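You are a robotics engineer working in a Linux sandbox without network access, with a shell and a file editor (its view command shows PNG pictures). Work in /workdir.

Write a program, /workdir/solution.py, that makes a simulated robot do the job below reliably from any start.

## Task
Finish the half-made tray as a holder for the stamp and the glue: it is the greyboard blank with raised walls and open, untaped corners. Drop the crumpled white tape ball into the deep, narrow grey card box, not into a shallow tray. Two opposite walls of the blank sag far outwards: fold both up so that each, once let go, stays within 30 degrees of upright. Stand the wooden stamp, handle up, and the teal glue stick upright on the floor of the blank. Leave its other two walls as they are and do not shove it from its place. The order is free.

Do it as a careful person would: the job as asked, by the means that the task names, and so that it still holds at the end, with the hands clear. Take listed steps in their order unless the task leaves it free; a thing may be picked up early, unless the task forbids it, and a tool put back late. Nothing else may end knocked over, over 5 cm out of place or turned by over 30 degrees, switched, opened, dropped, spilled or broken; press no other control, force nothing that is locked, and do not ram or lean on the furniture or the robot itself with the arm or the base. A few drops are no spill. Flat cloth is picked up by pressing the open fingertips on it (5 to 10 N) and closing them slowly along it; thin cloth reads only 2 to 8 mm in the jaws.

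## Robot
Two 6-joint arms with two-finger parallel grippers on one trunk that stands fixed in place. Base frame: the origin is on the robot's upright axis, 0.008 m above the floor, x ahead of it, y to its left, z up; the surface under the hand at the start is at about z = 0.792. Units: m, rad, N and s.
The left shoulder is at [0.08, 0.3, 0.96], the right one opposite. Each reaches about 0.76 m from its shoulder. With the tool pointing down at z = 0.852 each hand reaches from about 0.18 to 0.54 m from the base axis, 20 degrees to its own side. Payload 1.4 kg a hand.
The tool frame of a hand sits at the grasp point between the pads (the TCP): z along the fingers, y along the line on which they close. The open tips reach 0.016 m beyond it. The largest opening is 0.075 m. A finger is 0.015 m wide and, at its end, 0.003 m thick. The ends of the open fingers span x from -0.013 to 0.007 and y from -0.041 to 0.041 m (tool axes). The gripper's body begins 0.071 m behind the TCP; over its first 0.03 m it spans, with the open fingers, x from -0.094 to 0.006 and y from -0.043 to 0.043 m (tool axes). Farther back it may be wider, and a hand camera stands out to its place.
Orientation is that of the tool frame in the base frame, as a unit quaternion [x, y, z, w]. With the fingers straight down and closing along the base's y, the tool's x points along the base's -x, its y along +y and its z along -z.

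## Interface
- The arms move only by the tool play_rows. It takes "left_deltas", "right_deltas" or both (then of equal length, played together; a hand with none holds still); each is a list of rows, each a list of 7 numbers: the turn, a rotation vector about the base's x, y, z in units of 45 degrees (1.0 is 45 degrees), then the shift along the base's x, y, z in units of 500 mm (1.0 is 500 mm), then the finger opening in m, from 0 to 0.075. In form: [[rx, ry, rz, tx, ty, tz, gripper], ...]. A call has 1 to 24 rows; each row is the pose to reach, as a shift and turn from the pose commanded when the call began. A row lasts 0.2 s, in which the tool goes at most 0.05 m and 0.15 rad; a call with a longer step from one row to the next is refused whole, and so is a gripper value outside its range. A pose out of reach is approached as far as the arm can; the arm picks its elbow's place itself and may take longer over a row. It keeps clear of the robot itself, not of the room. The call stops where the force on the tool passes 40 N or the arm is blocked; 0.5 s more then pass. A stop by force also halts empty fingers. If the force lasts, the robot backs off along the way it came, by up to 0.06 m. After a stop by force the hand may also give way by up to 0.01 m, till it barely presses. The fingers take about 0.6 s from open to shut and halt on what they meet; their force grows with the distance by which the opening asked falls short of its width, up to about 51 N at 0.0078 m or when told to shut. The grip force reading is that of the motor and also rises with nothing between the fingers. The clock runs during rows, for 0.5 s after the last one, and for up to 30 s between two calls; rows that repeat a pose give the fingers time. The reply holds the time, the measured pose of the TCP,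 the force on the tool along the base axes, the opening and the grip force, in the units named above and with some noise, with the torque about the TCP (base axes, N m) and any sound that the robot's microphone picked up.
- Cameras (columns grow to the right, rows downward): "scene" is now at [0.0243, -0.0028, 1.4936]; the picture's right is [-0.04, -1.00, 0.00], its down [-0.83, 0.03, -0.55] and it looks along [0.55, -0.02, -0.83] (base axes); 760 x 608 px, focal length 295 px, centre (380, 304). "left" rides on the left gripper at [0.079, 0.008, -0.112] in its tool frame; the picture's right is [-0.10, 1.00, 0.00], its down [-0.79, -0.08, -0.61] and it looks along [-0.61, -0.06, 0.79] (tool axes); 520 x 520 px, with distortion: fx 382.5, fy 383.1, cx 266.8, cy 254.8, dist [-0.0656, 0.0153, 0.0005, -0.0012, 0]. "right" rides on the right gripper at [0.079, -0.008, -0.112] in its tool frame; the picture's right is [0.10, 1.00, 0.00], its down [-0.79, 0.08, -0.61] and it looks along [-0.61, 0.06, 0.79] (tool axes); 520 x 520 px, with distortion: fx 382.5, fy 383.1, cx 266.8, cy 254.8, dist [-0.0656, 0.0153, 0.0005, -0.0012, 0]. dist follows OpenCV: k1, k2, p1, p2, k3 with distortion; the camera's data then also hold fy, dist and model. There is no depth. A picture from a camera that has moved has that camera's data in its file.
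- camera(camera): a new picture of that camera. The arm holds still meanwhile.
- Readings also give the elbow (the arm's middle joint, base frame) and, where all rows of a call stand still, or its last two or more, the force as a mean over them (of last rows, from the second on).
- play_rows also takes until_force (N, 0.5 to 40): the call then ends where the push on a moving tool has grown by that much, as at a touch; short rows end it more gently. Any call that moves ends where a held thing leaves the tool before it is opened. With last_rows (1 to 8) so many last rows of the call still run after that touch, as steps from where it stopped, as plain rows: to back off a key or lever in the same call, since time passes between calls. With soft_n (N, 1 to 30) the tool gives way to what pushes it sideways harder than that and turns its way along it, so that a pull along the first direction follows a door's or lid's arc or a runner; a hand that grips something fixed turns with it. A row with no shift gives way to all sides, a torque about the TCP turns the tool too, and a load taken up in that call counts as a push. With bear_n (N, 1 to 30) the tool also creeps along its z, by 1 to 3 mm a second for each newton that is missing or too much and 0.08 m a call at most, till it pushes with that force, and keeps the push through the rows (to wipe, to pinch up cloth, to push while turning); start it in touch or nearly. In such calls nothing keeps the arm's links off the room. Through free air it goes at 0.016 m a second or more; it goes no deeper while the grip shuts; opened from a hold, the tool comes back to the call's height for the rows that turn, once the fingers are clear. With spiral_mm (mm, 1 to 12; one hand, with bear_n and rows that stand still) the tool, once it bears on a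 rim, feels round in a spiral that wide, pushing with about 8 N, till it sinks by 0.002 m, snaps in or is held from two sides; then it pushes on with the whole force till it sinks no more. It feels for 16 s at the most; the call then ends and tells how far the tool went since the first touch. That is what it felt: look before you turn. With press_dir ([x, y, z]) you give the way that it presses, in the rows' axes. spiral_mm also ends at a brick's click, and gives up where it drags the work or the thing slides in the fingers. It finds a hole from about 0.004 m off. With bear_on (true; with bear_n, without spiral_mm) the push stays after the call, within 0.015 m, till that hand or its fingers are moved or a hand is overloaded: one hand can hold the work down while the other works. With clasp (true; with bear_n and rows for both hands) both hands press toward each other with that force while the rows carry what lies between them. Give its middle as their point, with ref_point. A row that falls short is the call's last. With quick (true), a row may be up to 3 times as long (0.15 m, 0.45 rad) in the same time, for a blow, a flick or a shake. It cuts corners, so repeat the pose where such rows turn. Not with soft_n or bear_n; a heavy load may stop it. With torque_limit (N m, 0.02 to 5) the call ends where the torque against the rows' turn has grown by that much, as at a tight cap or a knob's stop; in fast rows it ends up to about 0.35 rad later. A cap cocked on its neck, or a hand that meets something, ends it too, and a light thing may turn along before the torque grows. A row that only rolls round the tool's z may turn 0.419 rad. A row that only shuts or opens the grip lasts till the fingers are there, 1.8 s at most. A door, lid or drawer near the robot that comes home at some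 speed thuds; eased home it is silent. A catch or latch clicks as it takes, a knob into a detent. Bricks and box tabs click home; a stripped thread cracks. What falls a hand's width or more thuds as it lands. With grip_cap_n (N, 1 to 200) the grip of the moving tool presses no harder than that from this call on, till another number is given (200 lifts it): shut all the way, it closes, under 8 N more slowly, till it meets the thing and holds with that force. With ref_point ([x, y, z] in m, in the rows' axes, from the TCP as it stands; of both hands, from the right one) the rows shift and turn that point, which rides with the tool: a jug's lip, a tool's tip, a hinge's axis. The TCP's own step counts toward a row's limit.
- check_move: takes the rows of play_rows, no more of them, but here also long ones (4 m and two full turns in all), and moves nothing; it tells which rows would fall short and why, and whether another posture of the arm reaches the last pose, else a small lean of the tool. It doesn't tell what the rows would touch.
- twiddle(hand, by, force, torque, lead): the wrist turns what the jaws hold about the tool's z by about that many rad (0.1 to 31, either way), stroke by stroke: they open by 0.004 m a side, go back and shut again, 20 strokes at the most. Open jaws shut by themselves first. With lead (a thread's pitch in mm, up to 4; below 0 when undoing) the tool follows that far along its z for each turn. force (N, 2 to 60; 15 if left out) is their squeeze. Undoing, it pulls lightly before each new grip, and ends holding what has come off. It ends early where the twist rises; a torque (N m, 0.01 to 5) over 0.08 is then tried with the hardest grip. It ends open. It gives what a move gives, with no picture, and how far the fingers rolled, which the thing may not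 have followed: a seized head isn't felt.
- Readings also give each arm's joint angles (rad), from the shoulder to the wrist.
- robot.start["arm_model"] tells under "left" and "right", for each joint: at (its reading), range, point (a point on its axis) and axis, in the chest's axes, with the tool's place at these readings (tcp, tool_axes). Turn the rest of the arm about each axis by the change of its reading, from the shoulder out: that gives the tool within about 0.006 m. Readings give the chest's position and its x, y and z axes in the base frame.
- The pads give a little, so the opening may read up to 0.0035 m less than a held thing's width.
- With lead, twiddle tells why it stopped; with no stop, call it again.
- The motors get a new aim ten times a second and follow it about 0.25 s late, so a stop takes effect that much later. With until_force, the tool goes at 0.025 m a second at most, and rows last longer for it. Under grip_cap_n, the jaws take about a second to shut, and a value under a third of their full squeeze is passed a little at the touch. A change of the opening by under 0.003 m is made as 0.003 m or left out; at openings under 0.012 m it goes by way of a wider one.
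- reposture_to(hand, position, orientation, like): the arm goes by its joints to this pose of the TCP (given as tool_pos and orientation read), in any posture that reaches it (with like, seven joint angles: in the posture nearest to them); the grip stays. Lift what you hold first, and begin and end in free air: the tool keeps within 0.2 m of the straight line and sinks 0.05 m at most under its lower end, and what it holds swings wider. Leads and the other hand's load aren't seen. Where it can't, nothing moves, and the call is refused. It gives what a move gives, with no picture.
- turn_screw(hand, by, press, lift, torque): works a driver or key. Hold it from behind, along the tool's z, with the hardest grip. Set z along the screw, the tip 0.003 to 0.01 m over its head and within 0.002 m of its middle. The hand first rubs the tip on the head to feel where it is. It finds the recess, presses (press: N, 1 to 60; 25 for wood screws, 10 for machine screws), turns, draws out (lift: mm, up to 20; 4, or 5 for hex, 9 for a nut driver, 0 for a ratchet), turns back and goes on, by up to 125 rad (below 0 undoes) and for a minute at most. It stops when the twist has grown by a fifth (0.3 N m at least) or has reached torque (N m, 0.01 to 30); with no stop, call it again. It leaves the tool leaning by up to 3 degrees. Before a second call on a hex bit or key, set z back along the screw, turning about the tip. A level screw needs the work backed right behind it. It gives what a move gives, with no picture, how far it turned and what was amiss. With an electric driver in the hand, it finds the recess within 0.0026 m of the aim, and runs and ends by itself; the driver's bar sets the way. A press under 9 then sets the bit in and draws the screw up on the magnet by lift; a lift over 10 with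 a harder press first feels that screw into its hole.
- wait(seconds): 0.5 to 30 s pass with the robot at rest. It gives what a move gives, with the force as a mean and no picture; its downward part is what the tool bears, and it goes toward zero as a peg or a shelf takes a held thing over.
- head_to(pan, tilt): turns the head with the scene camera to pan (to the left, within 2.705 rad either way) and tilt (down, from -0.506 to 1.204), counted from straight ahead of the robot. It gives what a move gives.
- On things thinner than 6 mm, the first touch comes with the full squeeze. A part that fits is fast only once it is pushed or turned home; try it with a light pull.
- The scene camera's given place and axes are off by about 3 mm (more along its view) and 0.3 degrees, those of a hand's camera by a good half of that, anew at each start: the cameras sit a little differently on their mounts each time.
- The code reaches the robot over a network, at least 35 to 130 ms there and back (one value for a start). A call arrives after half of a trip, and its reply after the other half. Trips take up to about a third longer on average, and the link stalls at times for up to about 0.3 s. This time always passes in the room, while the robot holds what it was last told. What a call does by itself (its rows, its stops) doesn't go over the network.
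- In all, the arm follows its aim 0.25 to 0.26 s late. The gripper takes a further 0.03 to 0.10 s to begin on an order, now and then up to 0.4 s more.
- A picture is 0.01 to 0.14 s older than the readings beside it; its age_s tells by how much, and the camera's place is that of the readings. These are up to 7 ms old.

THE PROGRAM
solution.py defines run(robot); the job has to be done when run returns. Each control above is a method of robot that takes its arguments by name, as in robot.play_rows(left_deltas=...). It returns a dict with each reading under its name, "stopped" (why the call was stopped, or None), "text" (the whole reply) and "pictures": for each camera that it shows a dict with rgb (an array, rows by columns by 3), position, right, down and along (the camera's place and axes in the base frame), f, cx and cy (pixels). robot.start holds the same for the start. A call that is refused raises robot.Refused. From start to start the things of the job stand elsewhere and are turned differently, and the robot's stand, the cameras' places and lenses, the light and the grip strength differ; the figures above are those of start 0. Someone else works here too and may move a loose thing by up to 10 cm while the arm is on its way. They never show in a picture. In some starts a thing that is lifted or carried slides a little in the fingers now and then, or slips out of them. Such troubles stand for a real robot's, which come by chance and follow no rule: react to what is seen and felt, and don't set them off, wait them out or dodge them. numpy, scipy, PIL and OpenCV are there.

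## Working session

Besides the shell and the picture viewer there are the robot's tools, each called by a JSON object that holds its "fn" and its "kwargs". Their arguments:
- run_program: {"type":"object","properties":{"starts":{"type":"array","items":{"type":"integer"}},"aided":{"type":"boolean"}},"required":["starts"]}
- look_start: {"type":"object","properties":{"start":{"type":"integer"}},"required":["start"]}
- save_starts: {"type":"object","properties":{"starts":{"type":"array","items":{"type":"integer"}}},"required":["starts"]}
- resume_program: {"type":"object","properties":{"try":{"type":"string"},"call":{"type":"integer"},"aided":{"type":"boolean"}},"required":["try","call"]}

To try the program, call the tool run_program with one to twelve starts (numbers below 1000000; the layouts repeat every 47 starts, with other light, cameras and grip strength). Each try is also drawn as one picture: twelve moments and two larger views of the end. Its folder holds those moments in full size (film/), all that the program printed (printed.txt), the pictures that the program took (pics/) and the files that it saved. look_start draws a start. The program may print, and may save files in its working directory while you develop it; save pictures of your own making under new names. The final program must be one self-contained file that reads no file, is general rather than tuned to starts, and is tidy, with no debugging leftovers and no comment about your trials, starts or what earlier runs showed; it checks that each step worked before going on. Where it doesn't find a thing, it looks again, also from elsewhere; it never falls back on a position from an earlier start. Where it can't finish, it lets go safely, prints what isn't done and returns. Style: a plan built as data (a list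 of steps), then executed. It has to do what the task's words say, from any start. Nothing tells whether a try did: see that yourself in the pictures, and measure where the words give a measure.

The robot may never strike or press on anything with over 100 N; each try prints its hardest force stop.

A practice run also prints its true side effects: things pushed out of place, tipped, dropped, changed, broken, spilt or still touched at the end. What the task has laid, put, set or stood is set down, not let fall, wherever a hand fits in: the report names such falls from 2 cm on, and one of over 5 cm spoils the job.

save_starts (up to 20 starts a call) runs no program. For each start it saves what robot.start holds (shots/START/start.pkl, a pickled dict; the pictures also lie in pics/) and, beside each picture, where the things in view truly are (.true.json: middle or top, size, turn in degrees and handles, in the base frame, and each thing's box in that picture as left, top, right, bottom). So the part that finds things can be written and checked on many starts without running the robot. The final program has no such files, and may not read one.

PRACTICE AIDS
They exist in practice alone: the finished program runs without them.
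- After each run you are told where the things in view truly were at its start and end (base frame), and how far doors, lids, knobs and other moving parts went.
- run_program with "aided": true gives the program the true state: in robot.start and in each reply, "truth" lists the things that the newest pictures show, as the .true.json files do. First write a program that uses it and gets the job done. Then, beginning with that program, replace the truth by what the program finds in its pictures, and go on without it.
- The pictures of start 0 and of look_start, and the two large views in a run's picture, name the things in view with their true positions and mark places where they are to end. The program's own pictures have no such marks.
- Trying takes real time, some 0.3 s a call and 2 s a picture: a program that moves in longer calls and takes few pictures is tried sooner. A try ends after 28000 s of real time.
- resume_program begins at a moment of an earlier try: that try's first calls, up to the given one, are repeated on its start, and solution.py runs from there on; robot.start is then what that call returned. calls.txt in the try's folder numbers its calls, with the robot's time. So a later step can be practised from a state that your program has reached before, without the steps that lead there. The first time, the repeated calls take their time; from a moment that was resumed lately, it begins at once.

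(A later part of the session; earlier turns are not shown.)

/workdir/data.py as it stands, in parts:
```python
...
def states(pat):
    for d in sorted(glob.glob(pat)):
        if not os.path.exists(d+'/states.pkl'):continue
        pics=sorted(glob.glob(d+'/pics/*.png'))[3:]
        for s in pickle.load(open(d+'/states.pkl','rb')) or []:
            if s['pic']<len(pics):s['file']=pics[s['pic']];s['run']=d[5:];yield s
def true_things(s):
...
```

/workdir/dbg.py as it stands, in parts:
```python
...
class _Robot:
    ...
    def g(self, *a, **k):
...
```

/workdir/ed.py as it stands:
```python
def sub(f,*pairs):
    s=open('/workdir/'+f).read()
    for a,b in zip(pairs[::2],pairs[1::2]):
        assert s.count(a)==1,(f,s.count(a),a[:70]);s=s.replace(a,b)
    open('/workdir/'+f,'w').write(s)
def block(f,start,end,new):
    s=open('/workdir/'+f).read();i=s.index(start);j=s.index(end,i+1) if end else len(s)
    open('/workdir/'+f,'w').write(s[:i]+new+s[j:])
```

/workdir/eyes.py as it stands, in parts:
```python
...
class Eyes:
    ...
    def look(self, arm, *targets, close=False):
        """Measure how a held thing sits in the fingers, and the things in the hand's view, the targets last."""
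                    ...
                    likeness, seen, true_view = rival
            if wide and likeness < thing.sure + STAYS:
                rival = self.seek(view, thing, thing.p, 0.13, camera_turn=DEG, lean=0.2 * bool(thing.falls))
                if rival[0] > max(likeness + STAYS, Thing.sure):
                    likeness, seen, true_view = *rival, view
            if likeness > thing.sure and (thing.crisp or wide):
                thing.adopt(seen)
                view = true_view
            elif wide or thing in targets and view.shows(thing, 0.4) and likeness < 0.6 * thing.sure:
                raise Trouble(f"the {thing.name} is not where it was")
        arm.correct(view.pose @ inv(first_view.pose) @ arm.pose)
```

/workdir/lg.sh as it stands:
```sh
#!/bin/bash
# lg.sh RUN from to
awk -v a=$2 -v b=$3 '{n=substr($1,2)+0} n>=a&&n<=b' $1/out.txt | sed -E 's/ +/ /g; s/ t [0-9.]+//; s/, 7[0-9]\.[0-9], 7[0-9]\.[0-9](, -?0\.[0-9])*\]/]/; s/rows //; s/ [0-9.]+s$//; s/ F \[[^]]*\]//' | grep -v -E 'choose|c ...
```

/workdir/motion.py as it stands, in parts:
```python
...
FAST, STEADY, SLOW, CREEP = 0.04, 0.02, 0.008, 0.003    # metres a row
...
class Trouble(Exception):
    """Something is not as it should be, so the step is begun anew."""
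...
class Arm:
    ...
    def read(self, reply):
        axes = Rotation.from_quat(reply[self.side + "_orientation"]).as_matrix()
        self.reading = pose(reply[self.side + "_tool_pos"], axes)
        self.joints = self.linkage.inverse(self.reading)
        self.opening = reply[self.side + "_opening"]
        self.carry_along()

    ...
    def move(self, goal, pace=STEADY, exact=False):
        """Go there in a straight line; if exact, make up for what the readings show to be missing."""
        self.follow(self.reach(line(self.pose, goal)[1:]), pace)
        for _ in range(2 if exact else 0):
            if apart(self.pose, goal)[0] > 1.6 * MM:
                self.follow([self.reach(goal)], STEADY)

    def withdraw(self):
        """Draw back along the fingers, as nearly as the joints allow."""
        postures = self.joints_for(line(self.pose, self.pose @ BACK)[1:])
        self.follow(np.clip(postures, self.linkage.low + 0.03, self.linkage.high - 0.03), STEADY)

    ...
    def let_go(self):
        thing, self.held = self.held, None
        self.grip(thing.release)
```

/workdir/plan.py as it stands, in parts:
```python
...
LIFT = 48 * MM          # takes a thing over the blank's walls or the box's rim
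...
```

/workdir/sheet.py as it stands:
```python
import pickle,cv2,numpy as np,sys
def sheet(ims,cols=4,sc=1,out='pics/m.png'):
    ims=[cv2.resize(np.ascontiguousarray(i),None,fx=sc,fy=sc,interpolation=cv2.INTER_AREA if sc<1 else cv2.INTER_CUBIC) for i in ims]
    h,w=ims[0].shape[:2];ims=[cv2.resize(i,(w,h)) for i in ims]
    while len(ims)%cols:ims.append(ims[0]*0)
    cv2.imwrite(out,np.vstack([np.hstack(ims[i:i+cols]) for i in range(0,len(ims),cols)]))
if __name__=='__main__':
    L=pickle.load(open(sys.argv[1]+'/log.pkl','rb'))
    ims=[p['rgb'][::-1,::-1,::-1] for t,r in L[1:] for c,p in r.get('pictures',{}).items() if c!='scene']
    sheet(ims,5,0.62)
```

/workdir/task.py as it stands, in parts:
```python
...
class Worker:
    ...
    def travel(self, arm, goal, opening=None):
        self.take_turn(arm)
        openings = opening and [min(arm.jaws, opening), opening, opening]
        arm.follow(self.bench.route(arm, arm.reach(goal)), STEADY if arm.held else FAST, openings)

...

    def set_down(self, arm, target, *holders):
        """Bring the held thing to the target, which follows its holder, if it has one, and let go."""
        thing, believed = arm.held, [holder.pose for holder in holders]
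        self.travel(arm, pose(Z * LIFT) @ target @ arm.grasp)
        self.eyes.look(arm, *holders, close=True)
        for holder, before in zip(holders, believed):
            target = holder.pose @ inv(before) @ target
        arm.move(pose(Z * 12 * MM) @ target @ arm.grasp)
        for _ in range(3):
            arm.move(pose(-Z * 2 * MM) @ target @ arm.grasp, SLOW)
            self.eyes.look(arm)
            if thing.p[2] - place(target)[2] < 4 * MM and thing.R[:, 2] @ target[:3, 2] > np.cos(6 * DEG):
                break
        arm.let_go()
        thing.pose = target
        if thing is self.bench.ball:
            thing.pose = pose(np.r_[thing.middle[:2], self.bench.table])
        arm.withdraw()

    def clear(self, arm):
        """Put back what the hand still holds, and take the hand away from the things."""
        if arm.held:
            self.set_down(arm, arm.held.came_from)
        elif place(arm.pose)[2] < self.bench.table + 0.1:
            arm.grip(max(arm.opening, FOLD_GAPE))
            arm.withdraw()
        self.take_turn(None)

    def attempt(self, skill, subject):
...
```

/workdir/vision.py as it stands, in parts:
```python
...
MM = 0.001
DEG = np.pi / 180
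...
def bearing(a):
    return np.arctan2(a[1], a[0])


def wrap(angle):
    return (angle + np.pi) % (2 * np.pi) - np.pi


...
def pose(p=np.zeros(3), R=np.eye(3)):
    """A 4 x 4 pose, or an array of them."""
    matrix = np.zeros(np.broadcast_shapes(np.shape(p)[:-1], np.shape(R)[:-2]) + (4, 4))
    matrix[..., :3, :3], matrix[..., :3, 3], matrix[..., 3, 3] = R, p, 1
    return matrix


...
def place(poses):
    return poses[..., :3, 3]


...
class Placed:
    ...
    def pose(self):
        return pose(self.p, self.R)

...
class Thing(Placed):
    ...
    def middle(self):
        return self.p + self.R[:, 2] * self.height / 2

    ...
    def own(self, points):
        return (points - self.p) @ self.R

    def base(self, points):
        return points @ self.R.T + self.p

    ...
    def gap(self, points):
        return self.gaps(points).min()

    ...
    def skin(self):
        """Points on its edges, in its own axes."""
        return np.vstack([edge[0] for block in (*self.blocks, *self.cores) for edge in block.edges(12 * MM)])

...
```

View /workdir/runs/022_start9427/film.png

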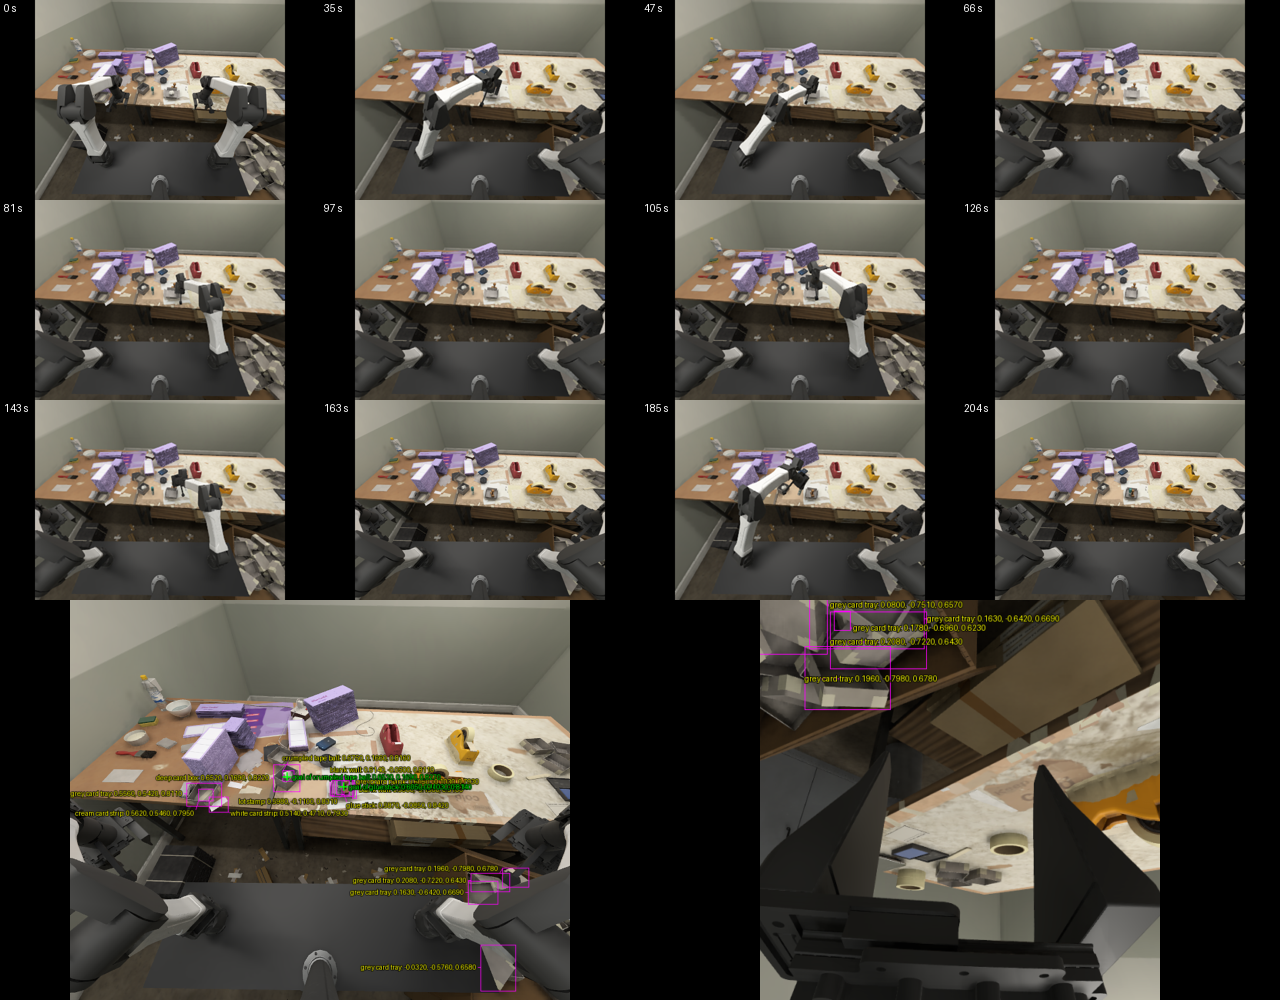

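```bash
cd /workdir && ./lg.sh runs/022_start9427 72 110 170 | grep -v "arm \[" | grep -v "find box" | sed -E 's/ at \[[^]]*\] moved \[[^]]*\]//'
```

```text
[72] right 4 [ 641. -150.5 888.2] open 0.068 0.0 true [ 686. -134. 830.] y-112 t0 
[72] look right stamp
[73] find stamp x1 0.34 lean 0 err [ 3.9 -3. 0.5] tilt 0
[74] right 4 [ 686.2 -128.4 853.9] open 0.068 0.1 true [ 686. -134. 830.] y-112 t0 
[75] right 1 [ 687.7 -128.7 854.4] open 0.068 0.1 true [ 686. -134. 830.] y-112 t0 
[76] right 1 [ 687.4 -128.4 854.2] open 0.068 0.1 true [ 686. -134. 830.] y-112 t0 
[77] MOVED lot stamp [-6. 2. 1.] yaw 0.0 tilt 9
[77] right 2 [ 685.3 -128.8 849.9] open 0.0267 21.3 true [ 680. -132. 831.] y-112 t9 
[78] right 3 [ 684.3 -131. 892. ] open 0.0267 21.4 true [ 679. -133. 873.] y-112 t8 
[79] right 24 [ 506.6 -113.4 918.5] open 0.0267 21.4 true [ 496. -108. 901.] y-165 t15 
[79] look right blank
[80] find stamp x1 0.60 lean 15 err [ 3.4 -5. -2.6] tilt 15
[80] find blank x1 0.67 lean 0 [72.5 76.9 73.3 75.1] err [ 2.2 -5.2 -0. ] tilt 0
[80] set_down right blank
[81] right 8 [ 606.3 -118.2 899.6] open 0.0267 21.5 true [ 599. -109. 882.] y-169 t2 
[81] look right blank
[82] find stamp x1 0.62 lean 1 err [ 6.4 -7.7 -2.2] tilt 2
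[82] find blank x1 0.38 lean 0 [72.5 76.9 73.3 75.1] err [ 3.4 -9.1 -0. ] tilt 0
[83] right 3 [ 603.9 -121.2 861.3] open 0.0267 20.9 true [ 596. -113. 844.] y-169 t3 
[84] right 2 [ 605.3 -120.4 849.9] open 0.0267 20.5 true [ 598. -112. 832.] y-169 t3 
[84] look right
[85] find stamp x1 0.68 lean 2 err [ 7. -7.7 -1.4] tilt 3
[86] right 2 [ 605.8 -120.7 849.1] open 0.0456 0.1 true [ 597. -110. 831.] y-169 t0 
[87] right 4 [566. -99.5 888.4] open 0.0456 0.0 true [ 597. -110. 831.] y-169 t0 
[88] right 5 [529.6 -90.9 925.5] open 0.0735 0.0 true [ 597. -110. 831.] y-169 t0 
[88] look right blank stamp
[89] find blank x1 0.74 lean 0 [72.4 78.2 73.2 75. ] err [ 4.2 -5.9 -0. ] tilt 0
[89] find blank x8 0.75 lean 0 [72.4 78.2 73.2 74.9] err [ 4.2 -5.9 -0. ] tilt 0
[89] find stamp x1 0.72 lean 0 err [ 5.6 -5.9 0.8] tilt 0
[89] clear right
[90] right 15 [ 217.1 -500.2 994.6] open 0.0735 0.0 true [ 597. -110. 831.] y-169 t0 
[90] survey
[91] find blank x1 0.67 lean 0 [72.4 78.2 73.2 75. ] err [ 3.4 0.3 -0. ] tilt 0
[91] find stamp x1 0.61 lean 0 err [5.4 0.5 0.8] tilt 0
[91] find glue x1 0.50 lean 0 err [5.6 0.3 0.5] tilt 0
[91] find ball x1 0.69 lean 0 err [ 4.6 1.3 -1. ] tilt 0
[91] pick glue 
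[92] left 16 [538. 74.5 958.2] open 0.0742 0.0 true [608. 75. 841.] y-42 t0 
[92] look left glue
[93] find glue x1 0.75 lean 0 err [1.3 1.9 0.5] tilt 0
[94] left 5 [559.5 58.7 896.4] open 0.0656 0.0 true [608. 75. 841.] y-42 t0 
[94] look left glue
[95] find glue x1 0.75 lean 0 err [ 0.8 -1. 0.5] tilt 0
[96] left 4 [607.8 75.4 859.2] open 0.0656 0.1 true [608. 75. 841.] y-42 t0 
[97] left 2 [610.8 74. 861.2] open 0.0241 16.8 true [609. 71. 841.] y-41 t1 
[98] left 4 [610.6 73.2 904.8] open 0.0241 16.9 true [609. 72. 884.] y-41 t0 
[99] left 23 [524.7 -1.2 974.9] open 0.0241 17.0 true [521. 1. 953.] y-113 t21 
[99] look left blank
[100] find glue x1 0.65 lean 18 err [-1.1 3.2 3.4] tilt 21
[100] find blank x1 0.50 lean 0 [72.4 78.2 73.2 75. ] err [ 0.3 -7.2 -0. ] tilt 0
[100] set_down left blank
[101] left 24 [585.4 -82.6 911.3] open 0.0241 16.3 true [584. -89. 887.] y-130 t3 
[101] look left blank
[102] find glue x1 0.66 lean 0 err [ 0.5 7. -0.9] tilt 3
[102] find blank x1 0.54 lean 0 [72.4 78.2 73.2 75. ] err [-0.9 -4.6 -0. ] tilt 0
[103] left 3 [585.9 -78.8 878.6] open 0.0241 16.4 true [584. -86. 855.] y-129 t3 
[104] left 3 [586.1 -83. 866.4] open 0.0241 16.3 true [587. -87. 843.] y-130 t3 
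[104] look left
[105] find glue x1 0.35 lean 2 err [-0.3 1.8 -2.2] tilt 3
[105] find blank x1 0.73 lean 0 [72.4 78.2 73.2 75. ] err [ 0.7 0.5 -0. ] tilt 0
[105] find stamp x1 0.37 lean 0 err [ 1.1 -1.6 -0.2] tilt 1
[106] left 2 [584.4 -81.2 860.6] open 0.0421 0.0 true [587. -85. 842.] y-130 t0 
[107] left 4 [563.4 -33.6 889.8] open 0.0421 0.1 true [587. -85. 842.] y-130 t0 
[108] left 5 [522. -3. 980.8] open 0.0727 0.1 true [587. -85. 842.] y-130 t0 
[108] look left blank glue
[109] find stamp x1 0.05 lean 0 err [3.5 3. 0.8] tilt 0
[109] find blank x1 0.60 lean 0 [72.6 78.2 73.3 73.5] err [ 0.3 -1.2 -0. ] tilt 0
[109] find blank x8 0.61 lean 0 [72.6 78.3 73.2 72.3] err [ 0.5 -1.5 -0. ] tilt 0
[109] find glue x1 0.63 lean 0 err [-2.8 3. 0.8] tilt 0
[109] clear left
[110] left 18 [212. 506.8 996.5] open 0.0727 0.0 true [587. -85. 842.] y-130 t0 
[110] survey
```

```bash
cd /workdir && ./lg.sh runs/022_start9427 99 106 200 | grep -E "arm \[|find"; python3 show.py runs/022_start9427 73 100 102 105; cat > t_pl.py <<'EOF'
from data import *
last={}
for s in states(sys.argv[1]):last[s['run']]=s
for r,s in last.items():
    T=true_things(s);b,st,g=T['blank'],T['stamp'],T['glue']
    sp=st.base(st.skin());sp=sp[sp[:,2]<st.p[2]+.02]
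    print(r[4:],'stamp',(b.own(st.p)[:2]/MM).round(),round(wrap(2*(bearing(st.R[:,0])-bearing(b.R[:,0])))/2/DEG),'wall',round((b.half-abs(b.own(sp)[:,:2]).max())/MM),'glue',(b.own(g.p)[:2]/MM).round(),'wall',round((b.half-abs(b.own(g.p)[:2]).max())/MM-12),'between',round(st.gap(g.p[None]+Z*.01)/MM-12),st.tilt,g.tilt)
EOF
python3 t_pl.py 'runs/02[12]_*'
```

```text
[100] find glue x1 0.65 at [519.9 4.2 955.4] moved [ 0.7 -0.8 -1.6] lean 18 err [-1.1 3.2 3.4] tilt 21
[100] find blank x1 0.50 at [ 605.3 -109.2 809.7] moved [-3.1 -7.4 0. ] lean 0 [72.4 78.2 73.2 75. ] err [ 0.3 -7.2 -0. ] tilt 0
[100] arm [ 0.2 -0.8 -2.2] [-0.6 -1.8 1. ] table 793.0
[102] find glue x1 0.66 at [584.5 -82. 886.1] moved [-0.9 0.4 0.5] lean 0 err [ 0.5 7. -0.9] tilt 3
[102] find blank x1 0.54 at [ 604.1 -106.6 809.7] moved [-1.3 2.6 0. ] lean 0 [72.4 78.2 73.2 75. ] err [-0.9 -4.6 -0. ] tilt 0
[102] arm [ 0.2 -0.8 -2.1] [-0.5 -1.2 0.9] table 793.0
[105] find glue x1 0.35 at [586.7 -85.2 840.8] moved [ 1.3 -2.6 -0.5] lean 2 err [-0.3 1.8 -2.2] tilt 3
[105] find blank x1 0.73 at [ 605.7 -102.5 809.7] moved [1.7 4.1 0. ] lean 0 [72.4 78.2 73.2 75. ] err [ 0.7 0.5 -0. ] tilt 0
[105] find stamp x1 0.37 at [ 599.1 -112.6 831.8] moved [-3.4 -3.1 0. ] lean 0 err [ 1.1 -1.6 -0.2] tilt 1
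[105] arm [ 0.2 -0.9 -1.2] [-1.3 -0.4 2.1] table 793.0
start13 stamp [ -0. -25.] -14 wall 4 glue [-19.  19.] wall 18 between 12 0 0
start15 stamp [ -5. -27.] 0 wall 8 glue [-20.  21.] wall 17 between 22 0 0
start16 stamp [ -7. -21.] -2 wall 13 glue [24. 28.] wall 9 between 24 0 0
start18 stamp [ -1. -23.] 0 wall 12 glue [20. 19.] wall 18 between 17 0 0
start21 stamp [ -8. -25.] 0 wall 10 glue [27. 24.] wall 10 between 24 0 0
start22 stamp [ -3. -29.] -1 wall 6 glue [-21.  21.] wall 16 between 24 0 0
start23 stamp [ -6. -21.] 10 wall 10 glue [28. 28.] wall 10 between 19 0 0
start3 stamp [ -2. -27.] 1 wall 8 glue [-26.  23.] wall 11 between 24 0 0
start39 stamp [ -3. -30.] 1 wall 5 glue [-17.  23.] wall 14 between 27 0 0
start4 stamp [ -6. -26.] 0 wall 10 glue [28. 25.] wall 9 between 25 0 0
start46 stamp [ -4. -24.] 2 wall 11 glue [24. 21.] wall 13 between 17 0 0
start9 stamp [ -1. -24.] -2 wall 10 glue [-20.  22.] wall 15 between 20 0 0
start9424 stamp [ -9. -26.] 1 wall 9 glue [24. 19.] wall 14 between 18 0 0
start9425 stamp [ -6. -18.] -19 wall 9 glue [30. 28.] wall 8 between 29 0 0
start9426 stamp [ -4. -18.] 10 wall 13 glue [-18.  20.] wall 17 between 14 0 0
start9427 stamp [-6. -8.] 21 wall 13 glue [-21.  15.] wall 17 between 1 0 0
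start9428 stamp [-10. -28.] 2 wall 7 glue [-22.  21.] wall 15 between 23 0 0
start9429 stamp [ -5. -28.] 1 wall 7 glue [-18.  23.] wall 14 between 25 0 0
start9430 stamp [ -6. -26.] -1 wall 9 glue [-21.  19.] wall 17 between 19 0 0
start9432 stamp [ -6. -28.] 0 wall 8 glue [-21.  20.] wall 16 between 22 0 0
start9433 stamp [ -3. -23.] 1 wall 12 glue [-23.  22.] wall 15 between 19 0 0
start9434 stamp [ -3. -26.] 1 wall 9 glue [21. 22.] wall 16 between 21 0 0
start9435 stamp [ -4. -16.] -21 wall 10 glue [26. 21.] wall 12 between 19 0 0
start9436 stamp [ -4. -30.] 1 wall 5 glue [24. 27.] wall 10 between 31 0 0
```

View /workdir/pics/m.png

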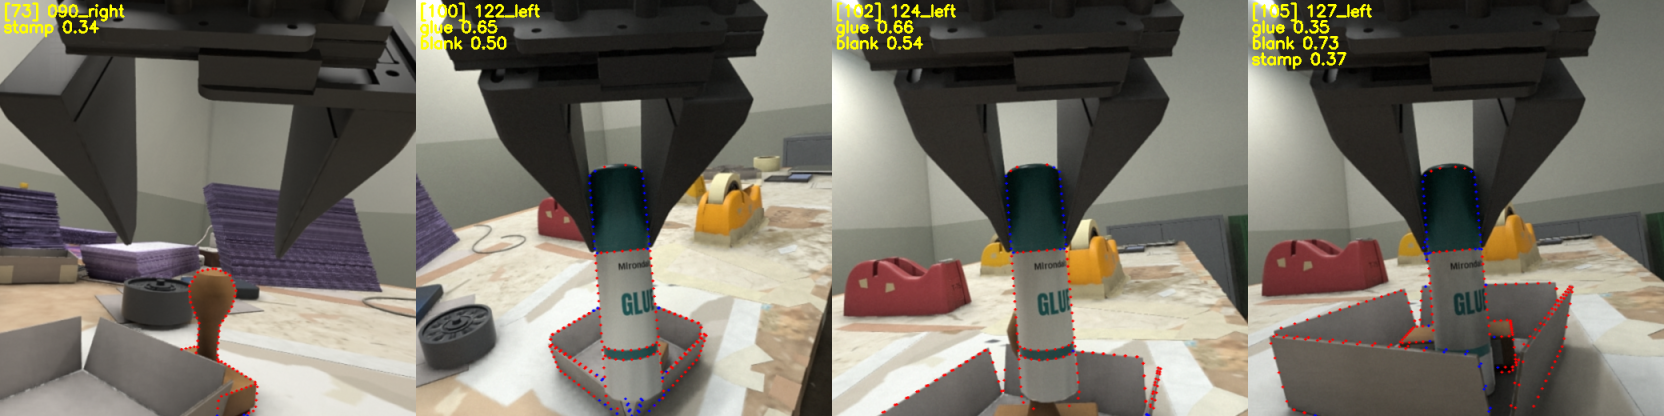

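```bash
cd /workdir && python3 - <<'EOF'
from ed import *
block('task.py','    def set_down(','    def clear(','''    def set_down(self, arm, target, *holders):
        """Bring the held thing to the target, which follows its holder, if it has one, and let go."""
        thing, believed = arm.held, [holder.pose for holder in holders]

        def over(height):
            moved = [holder.pose @ inv(before) for holder, before in zip(holders, believed)] or [np.eye(4)]
            return pose(Z * height) @ moved[0] @ target

        self.travel(arm, over(LIFT) @ arm.grasp)
        self.eyes.look(arm, *holders, close=True)
        for _ in range(3):
            arm.move(over(26 * MM) @ arm.grasp)
            self.eyes.look(arm, *holders, close=True)
            arm.move(over(18 * MM) @ arm.grasp)
            arm.move(over(-2 * MM) @ arm.grasp, SLOW)
            self.eyes.look(arm)
            aloft = thing.p[2] - place(target)[2]
            if aloft < 4 * MM and thing.R[:, 2] @ target[:3, 2] > np.cos(6 * DEG):
                break
        if holders and aloft > 11 * MM:
            raise Trouble(f"the {thing.name} does not go down")
        arm.let_go()
        thing.pose = over(0)
        if thing is self.bench.ball:
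            thing.pose = pose(np.r_[thing.middle[:2], self.bench.table])
        arm.withdraw()

''')
sub('eyes.py','likeness < 0.6 * thing.sure','likeness < thing.sure / 2')
EOF
cat drop.py; python3 - <<'EOF'
import re,glob
# how often did the final set-down loop repeat
for d in sorted(glob.glob('/workdir/runs/02[12]_*')):
    t=open(d+'/out.txt').read()
    print(d[-5:],[len(re.findall(r'\] look \w+\n',x.split('] clear')[0])) for x in t.split('] set_down')[1:]],end=' ')
EOF
```

```text
_pick = Worker.pick; _dropped = set()
def _dpick(self, thing, targets):
    arm = _pick(self, thing, targets)
    if thing.name not in _dropped:
        _dropped.add(thing.name); b = self.bench; rng = np.random.default_rng(int(b.blank.p[0] * 1e6) + len(_dropped))
        if thing is b.ball:
            spots = [s for s in b.blank.base(np.array([(x, y, 0) for x in (-.04, 0, .03) for y in (-.13, -.18, .13, .18)])) if all(norm(o.p - s) > o.radius + .02 for o in b.known(thing))]
            s = spots[rng.integers(len(spots))]; goal = pose(np.r_[s[:2] - thing.p[:2], 0.0]) @ arm.pose
            if arm.strain(goal) < 99: self.travel(arm, goal)
        else:
            for _ in range(20):
                goal = pose(place(arm.pose) - Z * .02, turn(circle(np.array(rng.uniform(0, 7))) * (.5 if thing is b.glue else .9)) @ arm.pose[:3, :3])
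                if arm.strain(line(arm.pose, goal)).max() < 99 and b.crowding(line(arm.pose, goal), .05, thing) < 30: arm.move(goal); break
        say('DROP', thing.name); arm.grip(.07); arm.move(pose(Z * .05) @ arm.pose); arm.grip(0); arm.check_hold()
    return arm
Worker.pick = _dpick
art13 [1, 2, 1] art15 [1, 1, 1] art16 [1, 0, 2, 1, 1] art18 [1, 1, 1] art21 [1, 1, 1] art22 [1, 1, 1] art23 [1, 1, 1] tart3 [1, 1, 1] art39 [1, 2, 1, 1] tart4 [1, 1, 1] art46 [2, 1, 0, 2, 1, 1] tart9 [1, 2, 1, 1, 1] t9424 [1, 1, 1] t9425 [1, 2, 1] t9426 [1, 1, 1] t9427 [1, 1, 1] t9428 [1, 1, 1] t9429 [1, 1, 1] t9430 [1, 2, 1, 1] t9432 [1, 1, 1] t9433 [1, 1, 1] t9434 [1, 1, 1] t9435 [1, 1, 1] t9436 [1, 1, 1] 
```

```bash
cd /workdir && python3 - <<'EOF'
from ed import *
sub('task.py','''    def set_down(self, arm, target, *holders):''','''    def set_down(self, arm, target, holder=None):''',
'''        thing, believed = arm.held, [holder.pose for holder in holders]

        def over(height):
            moved = [holder.pose @ inv(before) for holder, before in zip(holders, believed)] or [np.eye(4)]
            return pose(Z * height) @ moved[0] @ target
''','''        thing, holders = arm.held, [holder] if holder else []
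        within = holder and inv(holder.pose) @ target

        def over(height):
            return pose(Z * height) @ (holder.pose @ within if holder else target)
''','if holders and aloft','if holder and aloft')
EOF
(OMP_NUM_THREADS=1 timeout 500 python3 mock.py 37 14 27 > m1.txt 2>&1 &  OMP_NUM_THREADS=1 timeout 500 python3 mock.py 40 43 46 > m2.txt 2>&1; wait); cat m1.txt m2.txt; ./mk.sh vision.py motion.py plan.py eyes.py task.py dbg.py
```

```text
37 calls 83 rows 410 {'table': 47, 'blank': 22, 'box': 16, 'stamp': 17, 'glue': 24, 'ball': 23} 8
14 calls 84 rows 439 {'table': 47, 'blank': 25, 'box': 21, 'stamp': 17, 'glue': 23, 'ball': 21} 9
27 calls 88 rows 423 {'table': 45, 'blank': 17, 'box': 39, 'stamp': 20, 'glue': 30, 'ball': 30} 6
40 calls 92 rows 417 {'table': 47, 'blank': 22, 'box': 23, 'stamp': 17, 'glue': 36, 'ball': 22} 5
43 calls 82 rows 430 {'table': 45, 'blank': 22, 'box': 31, 'stamp': 23, 'glue': 36, 'ball': 22} 7
46 calls 89 rows 472 {'table': 48, 'blank': 22, 'box': 40, 'stamp': 23, 'glue': 26, 'ball': 22} 5
1485 solution.py
```

{"fn": "run_program", "kwargs": {"starts": [14137,14138,14140,14141,14142,14143,14144,14145,14146,14114,14127,14117], "aided": false}}

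```text
start 14137: the program ran to its end; ended at 207 s after 120 calls; force stops 0; side effects: none; picture: runs/023_start14137/film.png
truly, at the start (base frame, m): crumpled tape ball middle [0.599, 0.003, 0.827], turned -84.0 degrees; deep card box middle [0.682, 0.217, 0.833], turned -84.0 degrees; blank wall middle [0.603, -0.06, 0.815], turned to 39.2 degrees (shut 0.0, open 90.0); blank wall middle [0.594, 0.065, 0.815], turned to 39.2 degrees (shut 0.0, open 90.0); lot stamp middle [0.737, -0.169, 0.841], turned 27.0 degrees; greyboard blank middle [0.598, 0.002, 0.804], turned -86.0 degrees; glue stick middle [0.627, 0.289, 0.852], turned 7.0 degrees; cream card strip middle [0.511, 0.427, 0.804], turned -84.0 degrees; cream card strip middle [0.499, 0.451, 0.805], turned -84.0 degrees; cream card strip middle [0.567, 0.482, 0.804], turned -84.0 degrees; white card strip middle [0.521, 0.525, 0.804], turned -84.0 degrees; tape roll middle [0.701, -0.402, 0.875], turned to -0.0 degrees (shut 0.0, open 360.0); blank wall middle [0.544, -0.002, 0.821], turned to 73.1 degrees (shut 0.0, open 90.0); tape dispenser middle [0.705, -0.434, 0.85], turned -84.0 degrees; grey card tray middle [0.742, 0.36, 0.823], turned -111.0 degrees; tape strip end middle [0.711, -0.483, 0.886], turned -84.0 degrees
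truly, at the end (base frame, m): crumpled tape ball middle [0.684, 0.221, 0.827], turned -27.0 degrees; deep card box middle [0.682, 0.217, 0.833], turned -84.0 degrees; blank wall middle [0.603, -0.049, 0.821], turned to 76.2 degrees (shut 0.0, open 90.0); blank wall middle [0.595, 0.058, 0.821], turned to 75.9 degrees (shut 0.0, open 90.0); lot stamp middle [0.595, -0.022, 0.842], turned 4.0 degrees; greyboard blank middle [0.599, 0.004, 0.804], turned -86.0 degrees; glue stick middle [0.577, 0.025, 0.853], turned -20.0 degrees; white card strip middle [0.402, 0.552, 0.804], turned -84.0 degrees; grey card tray middle [0.258, -0.606, 0.68], turned 18.0 degrees; grey card tray middle [0.43, 0.63, 0.821], turned -176.0 degrees; grey card tray middle [0.129, -0.643, 0.659], turned 34.0 degrees; cream card strip middle [0.435, 0.635, 0.806], turned 167.0 degrees; grey card tray middle [0.196, -0.729, 0.668], turned -153.0 degrees; grey card tray middle [0.317, -0.676, 0.654], turned -92.0 degrees; grey card tray middle [0.282, -0.657, 0.634], turned 53.0 degrees; grey card tray middle [0.184, -0.612, 0.618], turned -47.0 degrees
truly, parts that move: blank wall turns from 0 (shut) to 90 (open) degrees: 39.2 at the start, 39.1 to 39.2 on the way, 39.1 at the end; blank wall turns from 0 (shut) to 90 (open) degrees: 39.2 at the start, 39 to 39.2 on the way, 39 at the end; tape roll turns from 0 (shut) to 360 (open) degrees: -0 at the start, -0 to -0 on the way, -0 at the end; blank wall turns from 0 (shut) to 90 (open) degrees: 73.1 at the start, 73.1 to 73.2 on the way, 73.2 at the end; blank wall turns from 0 (shut) to 90 (open) degrees: 73.1 at the start, 73.1 to 73.2 on the way, 73.2 at the end; blank wall turns from 0 (shut) to 90 (open) degrees: 0 at the start, 0 to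 0 on the way, 0 at the end; blank wall turns from 0 (shut) to 90 (open) degrees: 0 at the start, 0 to 0 on the way, 0 at the end; blank wall turns from 0 (shut) to 90 (open) degrees: -0.1 at the start, -0.1 to -0.1 on the way, -0.1 at the end
Done: the tape ball is in the deep box
Done: the blank's right wall stays up
Done: the blank's left wall stays up
Done: the stamp stands in the blank
Done: the glue stick stands in the blank

start 14138: the program ran to its end; ended at 408 s after 158 calls; force stops 0; side effects: none; picture: runs/023_start14138/film.png
truly, at the start (base frame, m): crumpled tape ball middle [0.572, -0.09, 0.822], turned -95.0 degrees; deep card box middle [0.696, 0.104, 0.829], turned -95.0 degrees; blank wall middle [0.563, -0.153, 0.81], turned to 39.2 degrees (shut 0.0, open 90.0); blank wall middle [0.579, -0.028, 0.81], turned to 39.2 degrees (shut 0.0, open 90.0); lot stamp middle [0.672, -0.148, 0.836], turned 91.0 degrees; greyboard blank middle [0.571, -0.09, 0.799], turned -97.0 degrees; glue stick middle [0.567, 0.179, 0.847], turned -31.0 degrees; cream card strip middle [0.563, 0.369, 0.8], turned -95.0 degrees; cream card strip middle [0.569, 0.343, 0.799], turned -95.0 degrees; white card strip middle [0.488, 0.488, 0.799], turned -95.0 degrees; blank wall middle [0.517, -0.084, 0.816], turned to 73.1 degrees (shut 0.0, open 90.0); cream card strip middle [0.635, 0.386, 0.799], turned -95.0 degrees; tape roll middle [0.592, -0.507, 0.871], turned to -0.0 degrees (shut 0.0, open 360.0); grey card tray middle [0.531, 0.558, 0.817], turned 173.0 degrees; cream card strip middle [0.537, 0.562, 0.801], turned 156.0 degrees; blank wall middle [0.625, -0.097, 0.816], turned to 73.1 degrees (shut 0.0, open 90.0)
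truly, at the end (base frame, m): crumpled tape ball middle [0.558, 0.068, 0.821], turned -96.0 degrees; deep card box middle [0.696, 0.104, 0.829], turned -95.0 degrees; blank wall middle [0.567, -0.146, 0.816], turned to 74.3 degrees (shut 0.0, open 90.0); blank wall middle [0.582, -0.039, 0.816], turned to 75.6 degrees (shut 0.0, open 90.0); lot stamp middle [0.569, -0.12, 0.838], turned 171.0 degrees; greyboard blank middle [0.575, -0.092, 0.799], turned -98.0 degrees; glue stick middle [0.567, 0.179, 0.847], turned -31.0 degrees; tape roll middle [0.592, -0.507, 0.871], turned to -0.0 degrees (shut 0.0, open 360.0); tape strip end middle [0.585, -0.588, 0.882], turned -95.0 degrees; tape strip middle [0.582, -0.618, 0.882], turned -95.0 degrees; tape dispenser middle [0.589, -0.539, 0.846], turned -95.0 degrees; grey card tray middle [0.116, -0.619, 0.675], turned 7.0 degrees; white card strip middle [0.488, 0.488, 0.799], turned -95.0 degrees; grey card tray middle [0.16, -0.699, 0.649], turned -104.0 degrees; grey card tray middle [0.531, 0.558, 0.817], turned 173.0 degrees; cream card strip middle [0.537, 0.562, 0.801], turned 156.0 degrees
truly, parts that move: blank wall turns from 0 (shut) to 90 (open) degrees: 39.2 at the start, 39.2 to 39.2 on the way, 39.2 at the end; blank wall turns from 0 (shut) to 90 (open) degrees: 39.2 at the start, 38.9 to 39.2 on the way, 38.9 at the end; blank wall turns from 0 (shut) to 90 (open) degrees: 73.1 at the start, 73.1 to 73.1 on the way, 73.1 at the end; tape roll turns from 0 (shut) to 360 (open) degrees: -0 at the start, -0 to -0 on the way, -0 at the end; blank wall turns from 0 (shut) to 90 (open) degrees: 73.1 at the start, 73.1 to 73.2 on the way, 73.2 at the end; blank wall turns from 0 (shut) to 90 (open) degrees: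 0 at the start, 0 to 0 on the way, 0 at the end; blank wall turns from 0 (shut) to 90 (open) degrees: -0.1 at the start, -0.1 to -0.1 on the way, -0.1 at the end; blank wall turns from 0 (shut) to 90 (open) degrees: 0 at the start, 0 to 0 on the way, 0 at the end
Trouble: the left hand does not see the blank.
Trouble: the left hand does not see the blank.
Trouble: the left hand does not see the blank.
Trouble: the left hand does not see the blank.
Trouble: the left hand does not see the blank.
Trouble: the left hand does not see the blank.
Trouble: the left hand does not see the blank.
Trouble: the left hand does not see the blank.
Trouble: the left hand does not see the blank.
Trouble: the left hand does not see the blank.
Trouble: the left hand does not see the blank.
Trouble: the left hand does not see the blank.
Trouble: the left hand does not see the blank.
Trouble: the left hand does not see the blank.
Trouble: the left hand does not see the blank.
Trouble: the left hand does not see the blank.
NOT done: the tape ball is in the deep box
Done: the blank's right wall stays up
Done: the blank's left wall stays up
Done: the stamp stands in the blank
NOT done: the glue stick stands in the blank

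start 14140: the program ran to its end; ended at 200 s after 124 calls; force stops 0; side effects: none; picture: runs/023_start14140/film.png
truly, at the start (base frame, m): crumpled tape ball middle [0.633, -0.109, 0.823], turned -95.0 degrees; deep card box middle [0.658, 0.095, 0.829], turned -38.0 degrees; blank wall middle [0.624, -0.171, 0.811], turned to 39.2 degrees (shut 0.0, open 90.0); blank wall middle [0.64, -0.047, 0.811], turned to 39.2 degrees (shut 0.0, open 90.0); lot stamp middle [0.72, -0.139, 0.836], turned -58.0 degrees; greyboard blank middle [0.632, -0.109, 0.8], turned -97.0 degrees; glue stick middle [0.694, -0.003, 0.847], turned 123.0 degrees; white card strip middle [0.551, 0.469, 0.799], turned -95.0 degrees; cream card strip middle [0.626, 0.35, 0.801], turned -95.0 degrees; cream card strip middle [0.633, 0.325, 0.799], turned -95.0 degrees; blank wall middle [0.578, -0.102, 0.816], turned to 73.1 degrees (shut 0.0, open 90.0); white card strip middle [0.663, 0.418, 0.8], turned -95.0 degrees; grey card tray middle [0.595, 0.539, 0.817], turned 173.0 degrees; cream card strip middle [0.699, 0.367, 0.799], turned -95.0 degrees; cream card strip middle [0.601, 0.543, 0.801], turned 156.0 degrees; tape roll middle [0.651, -0.526, 0.871], turned to -0.0 degrees (shut 0.0, open 360.0)
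truly, at the end (base frame, m): crumpled tape ball middle [0.668, 0.096, 0.823], turned -52.0 degrees; deep card box middle [0.658, 0.095, 0.829], turned -37.0 degrees; blank wall middle [0.623, -0.159, 0.817], turned to 75.9 degrees (shut 0.0, open 90.0); blank wall middle [0.637, -0.052, 0.817], turned to 77.6 degrees (shut 0.0, open 90.0); lot stamp middle [0.627, -0.122, 0.838], turned -28.0 degrees; greyboard blank middle [0.63, -0.105, 0.8], turned -97.0 degrees; glue stick middle [0.663, -0.099, 0.849], turned 107.0 degrees; grey card tray middle [0.175, -0.636, 0.675], turned 7.0 degrees; grey card tray middle [0.042, -0.646, 0.655], turned 22.0 degrees; grey card tray middle [0.219, -0.716, 0.649], turned -104.0 degrees; grey card tray middle [0.188, -0.69, 0.63], turned 41.0 degrees; grey card tray middle [0.089, -0.743, 0.663], turned -165.0 degrees; grey card tray middle [0.101, -0.626, 0.614], turned -59.0 degrees; grey card tray middle [0.204, -0.792, 0.684], turned -144.0 degrees; white card strip middle [0.551, 0.469, 0.799], turned -95.0 degrees; grey card tray middle [0.128, -0.61, 0.562], turned -118.0 degrees
truly, parts that move: blank wall turns from 0 (shut) to 90 (open) degrees: 39.2 at the start, 39 to 39.2 on the way, 39 at the end; blank wall turns from 0 (shut) to 90 (open) degrees: 39.2 at the start, 39.2 to 39.2 on the way, 39.2 at the end; blank wall turns from 0 (shut) to 90 (open) degrees: 73.1 at the start, 73.1 to 73.2 on the way, 73.2 at the end; tape roll turns from 0 (shut) to 360 (open) degrees: -0 at the start, -0 to -0 on the way, -0 at the end; blank wall turns from 0 (shut) to 90 (open) degrees: 73.1 at the start, 73.1 to 73.2 on the way, 73.2 at the end; blank wall turns from 0 (shut) to 90 (open) degrees: 0 at the start,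 0 to 0 on the way, 0 at the end; blank wall turns from 0 (shut) to 90 (open) degrees: -0.1 at the start, -0.1 to -0.1 on the way, -0.1 at the end; blank wall turns from 0 (shut) to 90 (open) degrees: 0 at the start, 0 to 0 on the way, 0 at the end
Done: the tape ball is in the deep box
Done: the blank's right wall stays up
Done: the blank's left wall stays up
Done: the stamp stands in the blank
Done: the glue stick stands in the blank

start 14141: the program ran to its end; ended at 204 s after 119 calls; force stops 0; side effects: none; picture: runs/023_start14141/film.png
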